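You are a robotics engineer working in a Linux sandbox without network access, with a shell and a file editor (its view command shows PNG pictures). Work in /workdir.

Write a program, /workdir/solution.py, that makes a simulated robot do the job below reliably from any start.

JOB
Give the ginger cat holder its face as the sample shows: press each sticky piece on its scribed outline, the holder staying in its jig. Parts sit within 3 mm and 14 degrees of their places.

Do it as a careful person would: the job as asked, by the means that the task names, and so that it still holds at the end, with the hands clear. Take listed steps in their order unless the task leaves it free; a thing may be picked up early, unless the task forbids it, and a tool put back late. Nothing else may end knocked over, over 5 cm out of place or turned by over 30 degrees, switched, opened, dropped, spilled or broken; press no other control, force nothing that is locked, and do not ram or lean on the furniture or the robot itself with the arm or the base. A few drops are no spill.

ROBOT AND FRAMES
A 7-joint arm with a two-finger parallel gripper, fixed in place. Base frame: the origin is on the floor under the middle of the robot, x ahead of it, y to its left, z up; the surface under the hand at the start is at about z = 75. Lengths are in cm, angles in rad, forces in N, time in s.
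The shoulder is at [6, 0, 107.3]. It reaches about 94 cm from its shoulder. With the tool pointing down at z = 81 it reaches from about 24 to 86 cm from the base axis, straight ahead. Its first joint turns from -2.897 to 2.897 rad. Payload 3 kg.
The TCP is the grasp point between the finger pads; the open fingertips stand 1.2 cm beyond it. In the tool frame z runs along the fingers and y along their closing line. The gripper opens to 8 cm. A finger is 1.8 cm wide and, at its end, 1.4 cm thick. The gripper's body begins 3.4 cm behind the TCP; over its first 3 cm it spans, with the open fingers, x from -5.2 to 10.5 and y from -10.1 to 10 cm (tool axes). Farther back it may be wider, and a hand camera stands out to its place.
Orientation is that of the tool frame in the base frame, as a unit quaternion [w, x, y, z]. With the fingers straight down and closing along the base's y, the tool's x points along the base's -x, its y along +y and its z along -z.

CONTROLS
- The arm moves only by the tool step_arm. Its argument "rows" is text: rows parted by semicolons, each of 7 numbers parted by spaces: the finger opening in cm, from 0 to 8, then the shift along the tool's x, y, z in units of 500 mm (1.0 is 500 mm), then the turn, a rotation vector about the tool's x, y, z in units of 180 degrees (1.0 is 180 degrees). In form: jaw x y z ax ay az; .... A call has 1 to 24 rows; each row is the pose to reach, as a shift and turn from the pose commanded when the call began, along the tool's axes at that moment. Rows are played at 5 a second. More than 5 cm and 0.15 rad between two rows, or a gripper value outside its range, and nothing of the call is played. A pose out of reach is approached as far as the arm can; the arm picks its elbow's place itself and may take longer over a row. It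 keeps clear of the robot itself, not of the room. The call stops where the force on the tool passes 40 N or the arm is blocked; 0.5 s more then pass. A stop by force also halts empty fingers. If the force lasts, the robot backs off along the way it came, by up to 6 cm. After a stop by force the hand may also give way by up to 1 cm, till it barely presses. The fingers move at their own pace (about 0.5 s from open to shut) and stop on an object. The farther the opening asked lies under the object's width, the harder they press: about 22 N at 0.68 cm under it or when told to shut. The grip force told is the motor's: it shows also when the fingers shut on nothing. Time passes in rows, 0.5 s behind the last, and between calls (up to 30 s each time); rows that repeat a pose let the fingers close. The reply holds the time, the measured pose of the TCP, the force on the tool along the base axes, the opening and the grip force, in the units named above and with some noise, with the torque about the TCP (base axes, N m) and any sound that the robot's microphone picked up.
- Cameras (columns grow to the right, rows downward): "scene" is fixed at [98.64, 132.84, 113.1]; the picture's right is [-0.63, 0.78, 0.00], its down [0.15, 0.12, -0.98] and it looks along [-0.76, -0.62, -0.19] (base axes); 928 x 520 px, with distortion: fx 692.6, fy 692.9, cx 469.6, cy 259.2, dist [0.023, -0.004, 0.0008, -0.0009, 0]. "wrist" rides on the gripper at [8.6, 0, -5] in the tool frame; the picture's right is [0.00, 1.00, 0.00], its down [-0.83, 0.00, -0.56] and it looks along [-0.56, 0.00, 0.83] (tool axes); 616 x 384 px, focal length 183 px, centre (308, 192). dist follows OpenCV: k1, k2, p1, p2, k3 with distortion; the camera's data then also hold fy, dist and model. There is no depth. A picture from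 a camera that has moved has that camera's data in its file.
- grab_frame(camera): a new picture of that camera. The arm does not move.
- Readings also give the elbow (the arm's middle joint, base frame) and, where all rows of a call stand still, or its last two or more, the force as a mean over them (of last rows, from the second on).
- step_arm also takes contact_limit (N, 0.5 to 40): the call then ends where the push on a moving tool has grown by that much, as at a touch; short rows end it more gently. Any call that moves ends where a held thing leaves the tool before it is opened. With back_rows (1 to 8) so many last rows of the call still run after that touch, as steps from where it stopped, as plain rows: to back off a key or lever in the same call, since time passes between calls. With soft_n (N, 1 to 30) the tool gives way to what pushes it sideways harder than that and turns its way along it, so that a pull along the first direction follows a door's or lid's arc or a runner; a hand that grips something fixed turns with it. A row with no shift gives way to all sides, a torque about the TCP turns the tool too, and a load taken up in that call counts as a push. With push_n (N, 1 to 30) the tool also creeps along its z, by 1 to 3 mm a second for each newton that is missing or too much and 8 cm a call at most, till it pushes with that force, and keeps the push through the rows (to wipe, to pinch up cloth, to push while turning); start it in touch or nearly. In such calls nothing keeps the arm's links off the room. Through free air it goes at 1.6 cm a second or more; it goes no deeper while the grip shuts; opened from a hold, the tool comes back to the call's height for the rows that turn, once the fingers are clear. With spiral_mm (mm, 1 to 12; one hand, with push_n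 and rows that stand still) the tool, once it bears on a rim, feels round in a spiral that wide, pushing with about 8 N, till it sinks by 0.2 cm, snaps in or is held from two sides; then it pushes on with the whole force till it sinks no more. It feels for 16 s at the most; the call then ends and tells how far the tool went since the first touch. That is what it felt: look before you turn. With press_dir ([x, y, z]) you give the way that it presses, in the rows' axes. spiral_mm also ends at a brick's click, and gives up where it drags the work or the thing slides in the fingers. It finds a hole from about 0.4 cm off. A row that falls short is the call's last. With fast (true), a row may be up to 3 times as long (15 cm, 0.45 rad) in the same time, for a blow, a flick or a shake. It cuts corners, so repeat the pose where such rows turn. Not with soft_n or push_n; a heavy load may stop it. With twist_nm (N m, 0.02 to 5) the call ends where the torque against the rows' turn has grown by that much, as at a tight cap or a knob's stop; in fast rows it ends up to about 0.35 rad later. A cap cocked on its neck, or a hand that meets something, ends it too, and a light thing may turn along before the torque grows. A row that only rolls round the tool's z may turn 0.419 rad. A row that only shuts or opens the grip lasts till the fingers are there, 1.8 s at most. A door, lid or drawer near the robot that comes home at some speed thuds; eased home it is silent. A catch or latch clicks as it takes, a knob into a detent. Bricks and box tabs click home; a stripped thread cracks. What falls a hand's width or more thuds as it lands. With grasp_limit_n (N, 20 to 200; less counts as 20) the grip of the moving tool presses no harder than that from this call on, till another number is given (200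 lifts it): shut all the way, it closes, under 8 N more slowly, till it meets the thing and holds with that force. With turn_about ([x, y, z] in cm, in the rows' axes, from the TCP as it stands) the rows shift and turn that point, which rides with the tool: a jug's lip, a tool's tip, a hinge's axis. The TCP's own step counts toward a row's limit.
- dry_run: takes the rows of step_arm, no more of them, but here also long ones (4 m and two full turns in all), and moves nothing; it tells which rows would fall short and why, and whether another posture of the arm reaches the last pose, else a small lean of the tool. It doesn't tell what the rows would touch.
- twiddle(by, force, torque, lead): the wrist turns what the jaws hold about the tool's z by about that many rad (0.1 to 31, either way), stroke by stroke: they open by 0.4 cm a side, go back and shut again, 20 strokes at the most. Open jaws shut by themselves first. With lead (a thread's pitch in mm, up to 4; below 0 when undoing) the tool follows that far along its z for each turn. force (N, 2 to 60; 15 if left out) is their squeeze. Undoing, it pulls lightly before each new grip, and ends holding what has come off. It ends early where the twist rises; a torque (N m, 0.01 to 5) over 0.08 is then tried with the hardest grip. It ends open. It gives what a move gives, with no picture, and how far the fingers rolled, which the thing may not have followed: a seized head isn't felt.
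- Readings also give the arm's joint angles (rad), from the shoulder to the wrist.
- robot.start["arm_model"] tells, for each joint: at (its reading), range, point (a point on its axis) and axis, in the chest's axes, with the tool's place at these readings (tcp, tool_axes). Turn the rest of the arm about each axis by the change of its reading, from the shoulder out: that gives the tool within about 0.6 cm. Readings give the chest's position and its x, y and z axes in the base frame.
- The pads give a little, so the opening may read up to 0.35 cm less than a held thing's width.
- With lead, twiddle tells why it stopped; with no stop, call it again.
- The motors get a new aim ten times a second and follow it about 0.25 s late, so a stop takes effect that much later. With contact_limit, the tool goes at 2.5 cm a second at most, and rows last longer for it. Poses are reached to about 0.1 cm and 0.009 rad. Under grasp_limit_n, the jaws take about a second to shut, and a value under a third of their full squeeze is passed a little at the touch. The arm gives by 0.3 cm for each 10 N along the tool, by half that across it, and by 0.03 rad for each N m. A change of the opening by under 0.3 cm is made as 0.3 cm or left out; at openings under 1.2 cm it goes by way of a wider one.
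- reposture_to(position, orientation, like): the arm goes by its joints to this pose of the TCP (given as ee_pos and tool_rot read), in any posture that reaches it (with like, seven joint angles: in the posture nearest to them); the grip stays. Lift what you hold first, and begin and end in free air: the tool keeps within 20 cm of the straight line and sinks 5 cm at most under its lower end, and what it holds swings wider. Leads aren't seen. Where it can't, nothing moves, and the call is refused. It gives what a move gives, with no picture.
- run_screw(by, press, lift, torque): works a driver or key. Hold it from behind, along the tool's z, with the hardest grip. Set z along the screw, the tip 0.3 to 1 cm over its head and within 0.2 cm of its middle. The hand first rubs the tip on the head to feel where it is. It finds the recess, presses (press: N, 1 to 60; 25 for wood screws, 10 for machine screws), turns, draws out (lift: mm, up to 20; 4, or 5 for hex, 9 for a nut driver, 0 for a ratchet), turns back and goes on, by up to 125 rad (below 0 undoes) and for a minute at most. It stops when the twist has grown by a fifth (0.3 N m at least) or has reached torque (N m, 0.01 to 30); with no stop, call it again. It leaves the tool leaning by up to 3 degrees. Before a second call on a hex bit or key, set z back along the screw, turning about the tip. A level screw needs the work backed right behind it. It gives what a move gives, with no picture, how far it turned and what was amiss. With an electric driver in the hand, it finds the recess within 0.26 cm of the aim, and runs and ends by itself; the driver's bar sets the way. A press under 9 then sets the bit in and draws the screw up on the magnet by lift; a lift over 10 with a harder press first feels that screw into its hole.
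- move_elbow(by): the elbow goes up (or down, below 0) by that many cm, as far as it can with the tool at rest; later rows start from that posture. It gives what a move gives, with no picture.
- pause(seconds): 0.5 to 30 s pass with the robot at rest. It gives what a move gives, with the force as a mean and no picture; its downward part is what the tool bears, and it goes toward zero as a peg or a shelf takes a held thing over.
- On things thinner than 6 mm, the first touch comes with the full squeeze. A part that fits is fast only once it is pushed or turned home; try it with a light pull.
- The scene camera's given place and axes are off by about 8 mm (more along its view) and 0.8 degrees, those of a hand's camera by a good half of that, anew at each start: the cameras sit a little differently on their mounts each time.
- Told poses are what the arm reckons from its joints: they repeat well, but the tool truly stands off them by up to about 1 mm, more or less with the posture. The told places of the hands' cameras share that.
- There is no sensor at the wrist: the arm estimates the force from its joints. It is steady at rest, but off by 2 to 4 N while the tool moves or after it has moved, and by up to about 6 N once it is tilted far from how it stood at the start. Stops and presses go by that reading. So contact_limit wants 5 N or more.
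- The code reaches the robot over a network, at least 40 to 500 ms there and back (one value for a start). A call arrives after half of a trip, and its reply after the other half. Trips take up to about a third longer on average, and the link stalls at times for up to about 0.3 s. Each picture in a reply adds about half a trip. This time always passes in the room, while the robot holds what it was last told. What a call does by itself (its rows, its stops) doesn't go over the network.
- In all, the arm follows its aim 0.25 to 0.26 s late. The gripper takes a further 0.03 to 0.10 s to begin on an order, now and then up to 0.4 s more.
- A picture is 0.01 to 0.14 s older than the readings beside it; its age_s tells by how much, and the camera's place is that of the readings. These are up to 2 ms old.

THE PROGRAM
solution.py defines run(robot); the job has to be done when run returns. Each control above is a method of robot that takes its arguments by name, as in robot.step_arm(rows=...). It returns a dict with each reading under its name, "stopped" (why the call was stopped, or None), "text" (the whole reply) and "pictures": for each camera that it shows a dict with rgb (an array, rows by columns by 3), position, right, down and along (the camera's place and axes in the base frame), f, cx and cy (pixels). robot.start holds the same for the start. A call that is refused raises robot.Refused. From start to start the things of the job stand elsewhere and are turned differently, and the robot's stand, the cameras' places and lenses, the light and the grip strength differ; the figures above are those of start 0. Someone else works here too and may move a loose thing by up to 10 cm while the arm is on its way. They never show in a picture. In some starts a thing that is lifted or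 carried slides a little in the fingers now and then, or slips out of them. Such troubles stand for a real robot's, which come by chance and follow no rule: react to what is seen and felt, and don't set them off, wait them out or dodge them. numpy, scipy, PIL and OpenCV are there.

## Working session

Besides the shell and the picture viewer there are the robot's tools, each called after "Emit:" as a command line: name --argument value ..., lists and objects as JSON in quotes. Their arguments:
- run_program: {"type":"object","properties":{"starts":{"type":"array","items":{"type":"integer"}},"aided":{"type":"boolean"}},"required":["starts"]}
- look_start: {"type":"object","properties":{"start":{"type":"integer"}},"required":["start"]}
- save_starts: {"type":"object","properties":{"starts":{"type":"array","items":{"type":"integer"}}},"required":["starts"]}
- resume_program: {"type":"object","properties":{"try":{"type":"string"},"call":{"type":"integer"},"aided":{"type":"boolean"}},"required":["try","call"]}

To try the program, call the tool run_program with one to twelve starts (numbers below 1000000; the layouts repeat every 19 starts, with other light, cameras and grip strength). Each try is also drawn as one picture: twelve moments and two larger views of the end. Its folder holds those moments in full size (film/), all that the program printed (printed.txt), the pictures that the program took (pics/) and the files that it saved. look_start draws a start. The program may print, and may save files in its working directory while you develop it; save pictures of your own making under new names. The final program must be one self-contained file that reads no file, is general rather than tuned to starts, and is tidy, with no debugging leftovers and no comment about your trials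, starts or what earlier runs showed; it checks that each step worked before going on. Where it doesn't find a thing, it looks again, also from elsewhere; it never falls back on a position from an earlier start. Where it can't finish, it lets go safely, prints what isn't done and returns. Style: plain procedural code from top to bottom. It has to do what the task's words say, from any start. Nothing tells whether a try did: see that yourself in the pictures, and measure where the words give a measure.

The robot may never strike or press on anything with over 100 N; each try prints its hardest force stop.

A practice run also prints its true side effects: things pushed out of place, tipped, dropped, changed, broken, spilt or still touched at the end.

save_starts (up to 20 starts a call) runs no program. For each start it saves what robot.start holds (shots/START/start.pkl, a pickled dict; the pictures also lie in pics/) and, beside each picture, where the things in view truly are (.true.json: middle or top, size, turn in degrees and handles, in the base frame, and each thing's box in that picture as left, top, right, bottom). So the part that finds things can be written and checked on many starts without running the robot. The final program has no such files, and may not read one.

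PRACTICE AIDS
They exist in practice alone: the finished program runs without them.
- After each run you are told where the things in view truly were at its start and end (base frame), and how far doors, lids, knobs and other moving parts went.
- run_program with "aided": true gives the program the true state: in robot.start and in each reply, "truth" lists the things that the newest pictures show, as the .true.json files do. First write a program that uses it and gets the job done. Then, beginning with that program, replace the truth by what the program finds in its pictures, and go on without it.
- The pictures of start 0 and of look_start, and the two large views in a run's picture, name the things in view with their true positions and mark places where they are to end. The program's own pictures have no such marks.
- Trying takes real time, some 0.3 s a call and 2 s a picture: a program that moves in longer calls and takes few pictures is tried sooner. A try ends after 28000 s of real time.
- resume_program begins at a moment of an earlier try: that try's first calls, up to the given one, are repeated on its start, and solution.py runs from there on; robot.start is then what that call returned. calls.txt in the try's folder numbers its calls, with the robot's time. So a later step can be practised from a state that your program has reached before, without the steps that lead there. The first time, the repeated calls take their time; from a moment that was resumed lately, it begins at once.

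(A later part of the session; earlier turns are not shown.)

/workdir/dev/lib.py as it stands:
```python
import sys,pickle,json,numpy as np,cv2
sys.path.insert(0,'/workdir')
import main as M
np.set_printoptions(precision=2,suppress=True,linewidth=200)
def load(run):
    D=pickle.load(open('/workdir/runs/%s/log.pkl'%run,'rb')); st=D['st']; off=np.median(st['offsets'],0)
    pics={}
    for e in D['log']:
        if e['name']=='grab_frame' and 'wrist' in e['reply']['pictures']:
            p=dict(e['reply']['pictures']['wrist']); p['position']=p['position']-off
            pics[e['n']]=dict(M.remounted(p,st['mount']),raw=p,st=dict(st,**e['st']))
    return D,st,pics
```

```bash
cd /workdir; cat dev/wrap.py; cat dev/exp10.py | cut -c1-300 | head -60; for r in 021_start12 022_start17 023_start9; do echo == $r; cat runs/$r/trace.txt | cut -c1-220 | head -50; done
```

```text
# ---- development wrapper
import pickle as _pickle, time as _time
_T0 = _time.time(); _CAP = 2400
np.set_printoptions(precision=2, suppress=True, linewidth=200)
_LOG = []; _S = {}; _T = []
class _Robot:
    def __init__(s, r): s.r = r; s.start = r.start; s.Refused = r.Refused; s.n = 0
    def __getattr__(s, name):
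        def call(**k):
            s.n += 1
            if s.n > 700: raise RuntimeError('too many calls')
            if _time.time() - _T0 > _CAP: raise RuntimeError('real time cap')
            t0 = _time.time(); rep = getattr(s.r, name)(**k); wall = _time.time() - t0
            st = _S.get('st', {})
            _LOG.append(dict(n=s.n, wall=wall, name=name, args=k, reply=rep, st={a: (b.copy() if hasattr(b, 'copy') else b) for a, b in st.items() if a in ('hand', 'axes', 'holder', 'mount', 'top', 'gap', 'jaw')}))
            if 'clock' in rep: _S['t'] = rep['clock']
            _S['n'] = s.n
            if rep.get('stopped') and 'as much as was asked' not in rep['stopped']: print('STOP', s.n, rep['stopped'][:60]); _T.append('STOP %d %s' % (s.n, rep['stopped'][:90]))
            if 'sound' in rep.get('text', '').lower(): print('   SOUND', s.n, [l for l in rep['text'].split('\n') if 'sound' in l.lower()])
            return rep
        return call
def _rel(st, p):
    return None if p is None else np.r_[to_holder(st, p), p[2], wrap(p[3] - st['holder'][2]) / DEG]
def _trace(name, show):
    f = globals()[name]
    def g(*a, **k):
        r = f(*a, **k)
        t = show(r, *a)
        if t: _T.append('%3d %5.1f %s %s' % (_S.get('n', 0), _S.get('t', 0), name, t))
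        return r
    globals()[name] = g
_note = note
def note(st, rep):
    _S['st'] = st; _note(st, rep)
def _miss(st, sl, p):
    if p is None: return 'None'
    e = p - place_of(st, sl)
    return '%s %.0f H%s' % (e[:2] @ rot2(st['holder'][2]), wrap(e[3]) / DEG, st['holder'] * [1, 1, 57.3])
_trace('calibrate', lambda r, st, p: '%s m%s H%s top %.2f dev %.2f' % (r, st['mount'] * [1, 1, 1, 57, 57, 57], st['holder'] * [1, 1, 57.3], st['top'], abs(st['outlines'] - [(f.x, f.y) for f in FACE]).max() if r else 0))
_trace('search_pieces', lambda r, ro, st, x, y, *h: '(%.0f %.0f) ' % (x, y) + ' '.join('%s:%s' % (k, ' '.join(str(_rel(st, p).round(1)[:3]) for p in v)) for k, v in st['loose'].items()))
_trace('measure_piece', lambda r, ro, st, sl, p: '%s %s' % (sl.name, _rel(st, r)))
_trace('pick', lambda r, ro, st, *a: '%s gap %.2f' % (r and np.array(r) * [57.3, 57.3, 1, 1], st['gap']))
_trace('plan_transfer', lambda r, st, sl, p: '' if r and r[2] is None and r[0][1:] == sl.grip[1:] and on_post(st, p) else str(r and (np.array(r[0]) * [57.3, 57.3, 1, 1], r[1], r[2] is not None)))
_trace('comes_free', lambda r, *a: '' if r else 'STUCK')
_trace('plan_slide', lambda r, st, sl, p: str(r and [np.r_[to_holder(st, h[:3] + hand_axes(*h[3:]) @ EDGE), wrap(h[3] - st['holder'][2]) / DEG, h[4] / DEG] for h in r]) + ' ')
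_trace('slide', lambda r, *a: 'SLID')
_trace('put_back', lambda r, *a: 'PUT BACK')
_trace('lay', lambda r, *a: '' if r else 'LOST')
_trace('mount_piece', lambda r, ro, st, sl, p, lim: '%s %s lim %.2f' % (sl.name, r, lim))
_trace('next_piece', lambda r, ro, st, sl: ' '.join('%d:%.2f' % (FACE.index(k), error(v)) for k, v in st['lying'].items()))
_trace('piece_as_laid', lambda r, ro, st, sl: _miss(st, sl, r))
_trace('press', lambda r, ro, st, *a: '%s %s' % (np.array(_LOG[-2]['reply'].get('mean force', [0, 0, 0])) - _LOG[-4]['reply'].get('mean force', [0, 0, 0]), '' if r else 'WEAK'))
_trace('track_holder', lambda r, *a: '' if r else 'FAILED')
_run = run
def run(robot):
    try: (_experiment if '_experiment' in globals() else _run)(_Robot(robot))
    except RuntimeError as e: print('DEV', e)
    finally:
        st = _S['st']
        open('trace.txt', 'w').write('\n'.join(_T) + '\n')
        print('wall %.0f' % (_time.time() - _T0), {k: sum((' %s ' % k) in t for t in _T) for k in ('search_pieces', 'measure_piece', 'pick', 'lay', 'press', 'track_holder')})
        print('errors', ' '.join('%.2f' % error(v) for v in st['lying'].values()))
        _pickle.dump(dict(log=_LOG, start=robot.start, st=dict(st, **{a: {k.name: v for k, v in st[a].items()} for a in ('lying', 'pressed')})), open('log.pkl', 'wb'))
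import base64,zlib
_STS = _pickle.loads(zlib.decompress(base64.b64decode(b'eJzst2dQVkG0JUqUoKJkEZAoyQAiYAARFURUgqgYwYiYUREDqCBIjpJBJEvm+74TOh2yIiBgQEUUA6IiYiCoCEaGe29NzY95Ve/PVM17VXfVOaeruveuWr332d17BYol3xEW+k+4JxlcTDKIFj/m7Xv8dFK00nHfYyfOz9+1z/uU5/xjvkdPH9pz6tSe80nRU3ad8tznfdzn9CnffaeTEpOixf/TMila4vj+/zJJTFonFJK0Snhv

_CAP = 900
def _experiment(robot):
    here = np.array(robot.start['ee_pos'])
    st, k, done = min(_STS, key=lambda s: np.linalg.norm(s[0]['hand'][:3] - here))
    state = dict(st, failed=[], loose={k: [] for k in KINDS}, posts={k: [] for k in KINDS}, lying={FACE[d]: np.zeros(3) for d in done}, pressed={})
    note(state, robot.start); slot = FACE[k]
    search_pieces(robot, state, 15, 0); search_pieces(robot, state, 3, 0)
    L = state['loose'][slot.kind]; posts = [p for p in L if on_post(state, p)]
    state['posts'][slot.kind] = posts[:0]
    if slot.kind == 'ear': state['posts']['ear'] = [posts[0] + [*rot2(state['rest yaw']) @ [4.8 if to_holder(state, posts[0])[0] < 17 else -4.8, 0], 0, 0]]
    L.sort(key=lambda p: on_post(state, p))
    for _ in range(2):
        if mount_piece(robot, state, slot, None, .67): break
    print('RESULT', [offset_from(state, s, p) for s, p in pieces_on_face(robot, state, [slot]).items()])

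== 021_start12
  4  48.5 search_pieces (15 0) ear:[14.3  4.6 76.4] [10.   1.7 75.2] nose:[16.2  9.3 76.4] eye:[12.6  9.4 76.4] [19.8  9.2 76.5] whisker:[12.4 -0.8 76.4] [16.1 -0.9 76.5] [19.6 -0.9 76.6] [23.2 -1.  76.6]
  8  53.1 search_pieces (3 0) ear:[14.3  4.6 76.4] [10.   1.7 75.2] nose:[16.2  9.3 76.4] eye:[12.6  9.4 76.4] [19.8  9.2 76.5] whisker:[12.4 -0.8 76.4] [16.1 -0.9 76.5] [19.6 -0.9 76.6] [23.2 -1.  76.6] [ 21.5 -10.7  76
 10  56.8 measure_piece left ear [  9.87   1.7   75.24 -22.43]
 10  56.8 plan_transfer None
 10  56.8 plan_slide [array([10.04,  2.71,  7.57,  0.  ]), array([8.84, 2.71, 7.57, 0.  ])] 
 15  70.3 slide SLID
 19  75.3 search_pieces (10 2) ear:[14.3  4.6 76.4] [ 9.9  1.8 75.1] nose:[16.2  9.3 76.4] eye:[12.6  9.4 76.4] [19.8  9.2 76.5] whisker:[12.4 -0.8 76.4] [16.1 -0.9 76.5] [19.6 -0.9 76.6] [23.2 -1.  76.6] [ 21.5 -10.7  7
 21  78.9 measure_piece left ear [  9.86   1.72  75.07 -22.22]
 21  78.9 plan_transfer None
 21  78.9 plan_slide [array([10.04,  0.79, -7.22,  0.  ]), array([ 8.84,  0.79, -7.22,  0.  ])] 
 26  92.7 slide SLID
 30  97.4 search_pieces (10 2) ear:[14.3  4.6 76.4] [ 9.9  1.7 75.2] nose:[16.2  9.3 76.4] eye:[12.6  9.4 76.4] [19.8  9.2 76.5] whisker:[12.4 -0.8 76.4] [16.1 -0.9 76.5] [19.6 -0.9 76.6] [23.2 -1.  76.6] [ 21.5 -10.7  7
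 32 101.2 measure_piece left ear [  9.88   1.72  75.15 -22.1 ]
 32 101.2 plan_transfer None
 32 101.2 plan_slide [array([10.07,  0.79, -7.1 ,  0.  ]), array([ 8.87,  0.79, -7.1 ,  0.  ])] 
 37 115.0 slide SLID
 41 119.6 search_pieces (10 2) ear:[14.3  4.6 76.4] [ 9.9  1.7 75.2] nose:[16.2  9.3 76.4] eye:[12.6  9.4 76.4] [19.8  9.2 76.5] whisker:[12.4 -0.8 76.4] [16.1 -0.9 76.5] [19.6 -0.9 76.6] [23.2 -1.  76.6] [ 21.5 -10.7  7
 43 123.4 measure_piece left ear [  9.85   1.72  75.21 -21.96]
 43 123.4 plan_transfer None
 43 123.4 plan_slide [array([10.04,  0.78, -6.96,  0.  ]), array([ 8.84,  0.78, -6.96,  0.  ])] 
 48 137.2 slide SLID
 52 142.0 search_pieces (10 2) ear:[14.3  4.6 76.4] [ 9.9  1.7 75.1] nose:[16.2  9.3 76.4] eye:[12.6  9.4 76.4] [19.8  9.2 76.5] whisker:[12.4 -0.8 76.4] [16.1 -0.9 76.5] [19.6 -0.9 76.6] [23.2 -1.  76.6] [ 21.5 -10.7  7
 52 142.0 mount_piece left ear False lim 0.67
 54 146.1 measure_piece left ear [14.3   4.56 76.45 -0.74]
 57 150.3 pick [ 0.   20.    0.34  0.12] gap 1.30
 64 158.7 piece_as_laid [-0.07  0.03] 0 H[17.24 55.9  -0.16]
 68 167.4 press [-1.75  1.04 18.38] 
 68 167.4 mount_piece left ear True lim 0.67
== 022_start17
  4  59.2 search_pieces (15 0) ear:[19.2  3.7 76.3] [ 0.6  3.7 75.8] nose:[16.5  8.7 76.4] eye:[12.9  9.  76.3] [20.1  8.4 76.3] whisker:[12.2 -1.3 76.3] [15.8 -1.6 76.4] [19.4 -1.8 76.4] [23.  -2.1 76.4] [ 19.6 -10.5  7
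  8  65.1 search_pieces (3 0) ear:[19.2  3.7 76.3] [ 0.6  3.7 75.8] nose:[16.5  8.7 76.4] eye:[12.9  9.  76.3] [20.1  8.4 76.3] whisker:[12.2 -1.3 76.3] [15.8 -1.6 76.4] [19.4 -1.8 76.4] [23.  -2.1 76.4] [ 19.6 -10.5  77
 12  72.2 measure_piece left ear [ 0.79  3.59 75.83 13.84]
 12  72.2 plan_transfer None
 12  72.2 plan_slide [array([ 1.69,  4.66, -1.16,  0.  ]), array([ 2.61,  5.44, -1.16,  0.  ])] 
 17  86.2 slide SLID
 21  91.9 search_pieces (1 4) ear:[19.2  3.6 76.3] [ 1.   3.7 75.9] nose:[16.5  8.7 76.4] eye:[12.9  9.  76.3] [20.1  8.4 76.3] whisker:[12.2 -1.3 76.3] [15.8 -1.6 76.4] [19.4 -1.8 76.4] [23.  -2.1 76.4] [ 19.6 -10.5  77
 25  98.3 measure_piece left ear [ 1.02  3.7  75.85 12.99]
 25  98.3 plan_transfer None
 25  98.3 plan_slide [array([ 1.94,  4.76, -2.01,  0.  ]), array([ 3.07,  5.17, -2.01,  0.  ])] 
 30 112.3 slide SLID
 34 117.9 search_pieces (1 4) ear:[19.2  3.7 76.3] [ 1.   3.7 75.9] nose:[16.5  8.7 76.4] eye:[12.9  9.  76.3] [20.1  8.4 76.3] whisker:[12.2 -1.3 76.3] [15.8 -1.6 76.4] [19.4 -1.8 76.4] [23.  -2.1 76.4] [ 19.6 -10.4  77
 36 120.5 measure_piece left ear [ 1.    3.69 75.93 11.75]
 36 120.5 plan_transfer None
 36 120.5 plan_slide [array([ 1.94,  4.73, -3.25,  0.  ]), array([ 3.07,  5.14, -3.25,  0.  ])] 
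 41 136.3 slide SLID
 45 141.9 search_pieces (1 4) ear:[19.2  3.7 76.3] [ 1.   3.7 75.9] nose:[16.5  8.7 76.4] eye:[12.9  9.  76.3] [20.1  8.4 76.3] whisker:[12.1 -1.3 76.3] [15.8 -1.6 76.4] [19.4 -1.8 76.4] [23.  -2.1 76.4] [ 19.6 -10.4  77
 47 144.5 measure_piece left ear [ 1.    3.71 75.9  11.59]
 47 144.5 plan_transfer None
 47 144.5 plan_slide [array([ 1.95,  4.75, -3.41,  0.  ]), array([ 3.07,  5.16, -3.41,  0.  ])] 
 52 160.7 slide SLID
 56 166.4 search_pieces (1 4) ear:[19.1  3.7 76.3] [ 1.   3.7 76. ] nose:[16.5  8.7 76.4] eye:[12.8  9.  76.3] [20.1  8.5 76.3] whisker:[12.1 -1.3 76.3] [15.8 -1.5 76.4] [19.4 -1.8 76.4] [23.  -2.  76.4] [ 19.6 -10.4  77
 56 166.4 mount_piece left ear False lim 0.67
 58 170.9 measure_piece left ear [19.15  3.64 76.43 -3.99]
 61 176.4 pick [ 0.   20.    0.39  0.1 ] gap 1.29
 68 186.7 piece_as_laid [-0.05  0.  ] -0 H[17.27 55.94  0.04]
 72 196.7 press [-2.13  0.75 20.31] 
 72 196.7 mount_piece left ear True lim 0.67
== 023_start9
  4  62.4 search_pieces (15 0) ear:[17.6  4.9 76.4] nose:[14.6  9.7 76.5] eye:[18.2  9.7 76.4] [11.   9.6 76.5] whisker:[11.  -0.5 76.5] [14.6 -0.5 76.5] [18.2 -0.6 76.5] [21.8 -0.5 76.5]
  8  68.5 search_pieces (3 0) ear:[17.6  4.9 76.4] [-2.1  3.6 76. ] nose:[14.6  9.7 76.5] eye:[18.2  9.7 76.4] [11.   9.6 76.5] whisker:[11.  -0.5 76.5] [14.6 -0.5 76.5] [18.2 -0.6 76.5] [21.8 -0.5 76.5]
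 10  71.5 measure_piece left ear [-2.11  3.58 75.98 15.58]
 10  71.5 plan_transfer None
 10  71.5 plan_slide [array([-1.8 ,  5.31, 45.58,  0.  ]), array([-0.71,  5.81, 45.58,  0.  ])] 
 15  89.4 slide SLID
 19  96.7 search_pieces (-2 4) ear:[17.6  4.9 76.4] [-1.8  3.8 75.9] nose:[14.6  9.7 76.5] eye:[18.2  9.7 76.4] [11.   9.6 76.5] whisker:[11.  -0.5 76.5] [14.6 -0.5 76.5] [18.2 -0.6 76.5] [21.8 -0.5 76.5]
 21  99.5 measure_piece left ear [-1.78  3.78 75.94 18.41]
 21  99.5 plan_transfer None
 21  99.5 plan_slide [array([-0.78,  5.38, 18.41,  0.  ]), array([ 0.31,  5.88, 18.41,  0.  ])] 
 26 117.6 slide SLID
 30 124.2 search_pieces (-2 4) ear:[17.6  5.  76.4] [-1.5  4.  75.9] nose:[14.6  9.7 76.5] eye:[18.2  9.7 76.4] [11.   9.7 76.5] whisker:[11.  -0.5 76.5] [14.5 -0.5 76.5] [18.1 -0.5 76.5] [21.7 -0.5 76.5]
 32 127.0 measure_piece left ear [-1.77  3.79 75.91 18.94]
 32 127.0 plan_transfer None
 32 127.0 plan_slide [array([-0.79,  5.39, 18.94,  0.  ]), array([ 0.29,  5.91, 18.94,  0.  ])] 
 37 144.5 slide SLID
 41 151.2 search_pieces (-2 4) ear:[17.3  5.1 76.4] [-1.7  3.9 76. ] nose:[14.2  9.8 76.5] eye:[17.8  9.8 76.4] [10.7  9.7 76.5] whisker:[10.8 -0.5 76.5] [14.4 -0.4 76.5] [18.  -0.4 76.5] [21.6 -0.3 76.5] [ 6.  -1.6 75. 
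 43 153.9 measure_piece left ear [-1.76  3.76 75.96 18.51]
 43 153.9 plan_transfer None
 43 153.9 plan_slide [array([-0.77,  5.36, 18.51,  0.  ]), array([ 0.31,  5.89, 18.51,  0.  ])] 
 48 171.7 slide SLID
 52 178.3 search_pieces (-2 4) ear:[17.2  5.1 76.4] [-1.6  3.9 75.9] nose:[14.2  9.8 76.5] eye:[17.8  9.9 76.4] [10.6  9.7 76.5] whisker:[10.8 -0.5 76.5] [14.3 -0.4 76.5] [17.9 -0.4 76.5] [21.5 -0.3 76.5] [ 6.  -1.6 75. 
 52 178.3 mount_piece left ear False lim 0.67
 54 181.1 measure_piece left ear [-1.78  3.81 75.87 18.04]
 54 181.1 plan_transfer None
 54 181.1 plan_slide [array([-0.77,  5.4 , 18.04,  0.  ]), array([ 0.3 ,  5.94, 18.04,  0.  ])] 
 59 198.7 slide SLID
 63 205.4 search_pieces (-2 4) ear:[17.1  5.2 76.4] [-1.4  4.  75.9] nose:[14.   9.9 76.5] eye:[17.6 10.  76.4] [10.4  9.7 76.5] whisker:[10.6 -0.4 76.5] [14.2 -0.3 76.5] [17.8 -0.3 76.5] [21.4 -0.1 76.5] [ 5.9 -1.6 75. 
 65 208.1 measure_piece left ear [-1.78  3.8  75.88 18.57]
 65 208.1 plan_transfer None
 65 208.1 plan_slide [array([-0.78,  5.4 , 18.57,  0.  ]), array([ 0.28,  5.96, 18.57,  0.  ])] 
 70 225.8 slide SLID
 74 232.5 search_pieces (-2 4) ear:[16.7  5.4 76.4] [-1.4  4.  75.9] nose:[13.5 10.  76.5] eye:[17.1 10.2 76.4] [ 9.9  9.8 76.5] whisker:[10.4 -0.4 76.5] [14.  -0.2 76.5] [17.6 -0.  76.5] [21.2  0.2 76.5] [ 5.7 -1.6 75. 
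 76 235.2 measure_piece left ear [-1.78  3.82 75.86 18.57]
 76 235.2 plan_transfer None
 76 235.2 plan_slide [array([-0.78,  5.42, 18.57,  0.  ]), array([ 0.27,  6.  , 18.57,  0.  ])] 
 81 252.8 slide SLID
 85 259.4 search_pieces (-2 4) ear:[16.3  5.7 76.4] [-1.2  4.2 75.9] nose:[13.  10.2 76.5] eye:[16.6 10.4 76.4] [ 9.4  9.9 76.5] whisker:[10.1 -0.3 76.5] [13.7 -0.  76.5] [17.3  0.2 76.5] [20.9  0.5 76.5] [ 5.4 -1.6 75. 
 87 262.3 measure_piece left ear [-1.77  3.81 75.91 18.2 ]
 87 262.3 plan_transfer None
 87 262.3 plan_slide [array([-0.77,  5.4 , 18.2 ,  0.  ]), array([ 0.26,  6.02, 18.2 ,  0.  ])] 
 92 280.5 slide SLID
 96 287.0 search_pieces (-2 4) ear:[15.7  5.9 76.4] [-1.5  4.1 75.8] nose:[12.3 10.3 76.5] eye:[15.8 10.7 76.4] [ 8.7  9.9 76.5] whisker:[ 9.8 -0.2 76.5] [13.3  0.1 76.5] [16.9  0.5 76.5] [20.5  0.9 76.5] [ 5.1 -1.8 75. 
 96 287.0 mount_piece left ear False lim 0.67
```

```bash
cd /workdir; cat dev/calls.py; python dev/calls.py 021_start12 0 60 | cut -c1-200 | head -70
```

```text
import sys,pickle,numpy as np
sys.path.insert(0,'/workdir'); import main as M
np.set_printoptions(precision=2,suppress=True,linewidth=200,floatmode='fixed',sign=' ')
D=pickle.load(open('runs/%s/log.pkl'%sys.argv[1],'rb')); L=D['log']; t=0
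for e in L:
    r=e['reply']; c=r.get('clock',t); d=c-t; t=c
    if int(sys.argv[2])<=e['n']<=int(sys.argv[3]):
        if e['name']=='grab_frame': print(e['n'],'pic'); continue
        s=dict(e['st']); M.note(s,r); h=s['hand']; ed=h[:3]+s['axes']@M.EDGE
        print(e['n'],'r%d'%len(e['args']['rows'].split(';')),'x%.1f'%(e['wall']/d),np.r_[M.to_holder(s,ed),ed[2]-s['top']],'%.0f'%(M.wrap(h[3]-s['holder'][2])*57.3),'jaw %.2f %.2f'%(s['jaw'],s['gap']),'F',s['force'].round(0).astype(int),'STOP' if r['stopped'] else '')
1 r17 x0.1 [ 11.95   3.81   9.04] -90 jaw 8.00 7.99 F [ 0  0  3] 
2 pic
3 r3 x0.7 [ 18.12   3.84   8.95] -90 jaw 8.00 7.99 F [-2  0  0] 
4 pic
5 r7 x0.8 [-0.15  3.93  9.02] -90 jaw 8.00 7.99 F [ 1  0  0] 
6 pic
7 r3 x1.0 [ 6.10  3.88  8.94] -90 jaw 8.00 7.99 F [-2  0  0] 
8 pic
9 r10 x0.7 [ 4.20  4.11  3.27] -22 jaw 2.39 2.38 F [ 1  0  2] 
10 pic
11 r6 x0.6 [ 10.04   2.67   1.01] 8 jaw 0.00 0.00 F [ 0  1  0] 
12 r5 x1.3 [10.01  2.75 -0.27] 8 jaw 0.00 0.00 F [-1  1  2] 
13 r17 x0.7 [10.05  2.71 -0.93] 8 jaw 0.00 0.00 F [-1  1  3] STOP
14 r21 x1.1 [ 9.01  2.63 -0.95] 8 jaw 0.00 0.00 F [ 3 -1  5] 
15 r8 x0.9 [ 8.85  2.64  1.47] 8 jaw 0.00 0.00 F [ 0 -1 -2] 
16 r16 x0.8 [ 6.89  5.57  9.03] -90 jaw 8.00 7.99 F [ 0  1  0] 
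17 pic
18 r3 x0.8 [ 12.88   5.53   9.02] -90 jaw 8.00 7.99 F [-1  1  1] 
19 pic
20 r10 x1.1 [ 4.24  4.43  3.28] -24 jaw 2.39 2.38 F [ 0  1  0] 
21 pic
22 r5 x0.7 [ 10.04   0.72   0.94] -7 jaw 0.00 0.00 F [-1  0  2] 
23 r6 x1.2 [10.00  0.80 -0.47] -7 jaw 0.00 0.00 F [-1  0  0] 
24 r17 x1.1 [10.05  0.79 -0.93] -7 jaw 0.00 0.00 F [-2  0  2] STOP
25 r22 x1.1 [ 9.01  0.73 -1.00] -7 jaw 0.00 0.00 F [ 3  0  3] 
26 r8 x1.6 [ 8.86  0.79  1.50] -7 jaw 0.00 0.00 F [ 0  0 -1] 
27 r14 x1.0 [ 6.77  5.51  8.96] -90 jaw 8.00 7.99 F [-1 -2 -1] 
28 pic
29 r3 x0.8 [ 12.96   5.62   9.06] -90 jaw 8.00 7.99 F [-2  0  0] 
30 pic
31 r10 x0.8 [ 4.21  4.22  3.25] -24 jaw 2.39 2.38 F [-1  0  1] 
32 pic
33 r5 x0.6 [ 10.11   0.81   0.97] -7 jaw 0.00 0.00 F [ 0  0  2] 
34 r5 x0.6 [ 9.99  0.79 -0.39] -7 jaw 0.00 0.00 F [ 0 -1  1] 
35 r17 x0.8 [10.06  0.74 -0.94] -7 jaw 0.00 0.00 F [ 0  0  2] STOP
36 r21 x1.1 [ 9.12  0.77 -0.97] -7 jaw 0.00 0.00 F [ 5  0  5] 
37 r8 x0.8 [ 8.97  0.83  1.51] -7 jaw 0.00 0.00 F [-1 -1 -2] 
38 r14 x1.0 [ 6.81  5.56  8.94] -90 jaw 8.00 7.92 F [-1  0  1] 
39 pic
40 r3 x1.0 [ 12.93   5.54   9.02] -90 jaw 8.00 7.92 F [-1  0  1] 
41 pic
42 r10 x0.7 [ 4.20  4.19  3.37] -22 jaw 2.39 2.41 F [ 1 -2 -1] 
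43 pic
44 r5 x0.7 [ 10.00   0.71   0.86] -7 jaw 0.00 0.00 F [-1 -1  1] 
45 r5 x0.7 [10.02  0.77 -0.31] -7 jaw 0.00 0.00 F [-1 -1  0] 
46 r17 x0.9 [10.07  0.87 -0.91] -7 jaw 0.00 0.00 F [ 0  0  2] STOP
47 r22 x1.0 [ 9.12  0.69 -0.98] -7 jaw 0.00 0.00 F [ 5  1  4] 
48 r8 x1.0 [ 8.91  0.76  1.50] -7 jaw 0.00 0.00 F [-1  0  0] 
49 r14 x1.4 [ 6.79  5.56  8.97] -90 jaw 8.00 7.99 F [ 0 -2  1] 
50 pic
51 r3 x0.8 [ 12.88   5.56   8.99] -90 jaw 8.00 7.99 F [-1 -1  0] 
52 pic
53 r13 x0.7 [ 8.10  4.69  3.29] -1 jaw 2.39 2.38 F [-1  0  1] 
54 pic
55 r5 x0.8 [ 14.59   4.71   1.09] -1 jaw 2.39 2.38 F [-1  2  0] 
56 r4 x0.8 [ 14.64   4.84   0.08] -1 jaw 2.39 2.38 F [ 0  0  2] 
57 r3 x1.0 [ 14.64   4.84   0.09] -1 jaw 1.09 1.30 F [ 0  1  2] 
58 r2 x1.2 [ 14.70   4.75   1.37] -1 jaw 1.09 1.30 F [-2  0  0] 
59 r10 x1.1 [-3.69  2.80  0.65] 14 jaw 1.09 1.30 F [-1  2  1] 
60 pic
```

```bash
cd /workdir; cp main.py dev/main_v3_slide.py; grep -n "def plan_transfer" -A32 dev/main_v2.py; grep -n "def transfer" -A45 dev/main_v2.py; cat dev/t12.py | head -60
```

```text
540:def plan_transfer(state, slot, piece):
541-    """A grip, and the turn from the slot's pose at which to lay the piece; or else a free post to park it on."""
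542-    kind, points = slot.kind, obstacles(state, piece)
543-    flips = (0, np.pi) if kind == 'whisker' else (0,)
544-    targets = [(flip, None) for flip in flips]
545-    if not on_post(state, piece):
546-        targets += [(flip, post) for flip in flips for post in state['posts'][kind][-2:]]
547-    own = [slot.grip._replace(twist=slot.grip.twist + flip) for flip in flips]
548-    plans = []
549-    for grip in own + grips_for(kind):
550-        room = room_for(state, points, kind, piece, grip, opening_for(state, kind, piece, grip))
551-        yaw = piece[3] + grip.twist
552-        failures = sum(is_among(piece, [at]) and abs(wrap(at[3] - yaw)) < .5 and abs(ahead - grip.ahead) < .3
553-                       for at, ahead in state['failed'])
554-        for flip, post in targets:
555-            target = (place_of(state, slot) if post is None else post) + [0, 0, 0, flip]
556-            slack = across(kind, grip.twist)[0] + KINDS[kind].slack
557-            least = min(room, room_for(state, points, kind, target, grip, slack), .2)
558-            score = 3 * least - .5 * failures
559-            if post is None:
560-                score += .3 if grip is own[flips.index(flip)] else .08
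561-            score -= .02 * abs(grip.ahead - FINGER[0]) + .05 * grip.lean + .001 * abs(wrap(yaw - easy_yaw(piece)))
562-            plans.append((score, grip, flip, post))
563-    score, *plan = max(plans, key=lambda plan: plan[0])
564-    return plan if score > -5 else None
565-
566-
567-# ---------------------------------------------------------------- moving the arm
568-
569-def note(state, reply):
570-    w, x, y, z = reply['tool_rot']
571-    axes = Rotation.from_quat([x, y, z, w]).as_matrix()
572-    hand = np.array([*reply['ee_pos'], np.arctan2(axes[1, 0], axes[0, 0]), np.arcsin(-axes[2, 0])])
895:def transfer(robot, state, slot, piece):
896-    """Takes a piece to its outline and gives its pose there. Otherwise it ends in the list of loose ones."""
897-    plan = plan_transfer(state, slot, piece)
898-    wanted, flip, post = plan or (slot.grip, 0, None)
899-    grip = pick(robot, state, slot.kind, piece, wanted) if plan else None
900-    if grip is None:
901-        state['failed'].append((piece + [0, 0, 0, wanted.twist], wanted.ahead))
902-        if is_among(piece, [place_of(state, slot)]):
903-            return pieces_on_face(robot, state, [slot]).get(slot)
904-        state['loose'][slot.kind].insert(0, piece)
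905-        return None
906-    if on_post(state, piece):
907-        state['posts'][slot.kind].append(piece)
908-    laid = lay(robot, state, slot, grip, flip, post)
909-    if laid and post is not None:
910-        state['posts'][slot.kind] = [other for other in state['posts'][slot.kind] if other is not post]
911-        state['loose'][slot.kind].insert(0, post)
912-        return None
913-    piece = piece_as_laid(robot, state, slot) if laid else None
914-    if piece is None:
915-        search_stray(robot, state, slot.kind)
916-    return piece
917-
918-
919-def mount_piece(robot, state, slot, piece, limit):
920-    """Brings a piece onto a slot, sets it right until its error is under a limit, and presses it."""
921-    for _ in range(4):
922-        if piece is None:
923-            piece = next_piece(robot, state, slot)
924-        if piece is None:
925-            return False
926-        if error(offset_from(state, slot, piece)) > limit:
927-            piece = transfer(robot, state, slot, piece)
928-        if piece is not None and error(offset_from(state, slot, piece)) <= limit:
929-            return press(robot, state, slot, piece)
930-    return False
931-
932-
933-def make_face(robot, state):
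934-    """Mounts piece after piece and checks the face each time. What is off or has shifted gets another turn."""
935-    turns, found = dict.fromkeys(FACE, 0), {}
936-    while to_do := [slot for slot in FACE if slot not in state['pressed'] and turns[slot] < len(LIMITS)]:
937-        current = to_do[0]
938-        limit = LIMITS[turns[current]]
939-        turns[current] += 1
940-        state['lying'].pop(current, None)
from lib import *
import time
from main import *
def mk(hy=0,H=(7.2,60.9)):
    st=dict(holder=np.array([*H,hy]),top=76.22,outlines=np.array([(s.x,s.y) for s in FACE]),failed=[],lying={}); st['rest yaw']=hy+5*DEG
    st.update({n:{k:[] for k in KINDS} for n in('loose','seen','posts')})
    L=dict(ear=[(19.1,3.1),(14.3,2.7)],nose=[(15.8,7.8)],eye=[(12.2,7.4),(19.4,7.9)],whisker=[(12.9,-2.8),(16.5,-2.5),(20.1,-2.2),(23.7,-2)])
    for k in L: st['loose'][k]=[np.array([*from_holder(st,xy),76.42,hy+(-85 if k=='whisker' else 5)*DEG]) for xy in L[k]]
    return st
if __name__=='__main__':
  rng=np.random.default_rng(0)
  st=mk()
  for sl in FACE:
    p=st['loose'][sl.kind].pop(0); t=time.time()
    g,flip,post=plan_transfer(st,sl,p); pts=obstacles(st,p); w=across(sl.kind,g.twist)[0]
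    print(sl.name,np.array(g)*[57.3,57.3,1,1],flip,post is not None,'room lay %.2f regrip %.2f'%(room_for(st,pts,sl.kind,place_of(st,sl)+[0,0,0,flip],g,w+KINDS[sl.kind].slack),room_for(st,pts,sl.kind,place_of(st,sl)+[0,0,0,flip],g,w+.5)),'%.2fs'%(time.time()-t))
    st['posts'][sl.kind].append(p); res=[]
    for _ in range(30):
        f=rng.uniform(.05,1); q=p+(place_of(st,sl)-p)*f; q[:2]+=rng.normal(0,.3,2); q[3]+=rng.normal(0,.15); x,y=to_holder(st,q)
        q[2]=76.22 if over_holder(st,q) else 75.8 if abs(x)<6.2 and abs(y)<5.4 else 75.6 if cv2.pointPolygonTest(np.float32(rest_plate(st,[a for n in ('loose','posts') for k in KINDS for a in st[n][k]])),(float(q[0]),float(q[1])),False)>0 else 75
        e=rim_at(sl.kind,q)[0]; pts=obstacles(st,q); hi=pts[pts[:,2]>q[2]+.15]
        if len(hi) and np.linalg.norm(e[:,None]-hi[None,:,:2],axis=2).min()<.06: res.append('x'); continue
        pl=plan_transfer(st,sl,q)
        if not pl: t=time.time(); ps=plan_slide(st,sl,q); res.append('S%.1f(%.1f,%.1f)'%(time.time()-t,x,y) if ps else 'N(%.1f,%.1f)'%(x,y)); continue
        g,flip,post=pl; r=room_for(st,pts,sl.kind,q,g,opening_for(st,sl.kind,q,g))
        res.append('!' if r<.02 else 's' if post is not None else 'o' if abs(g.ahead-sl.grip.ahead)+abs(g.lean-sl.grip.lean)<.01 else 'd')
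        if r<.05: res[-1]+='(%.1f,%.1f:%.2f)'%(x,y,r)
    print('    ',''.join(sorted(res)))
    st['lying'][sl]=np.zeros(3)
```

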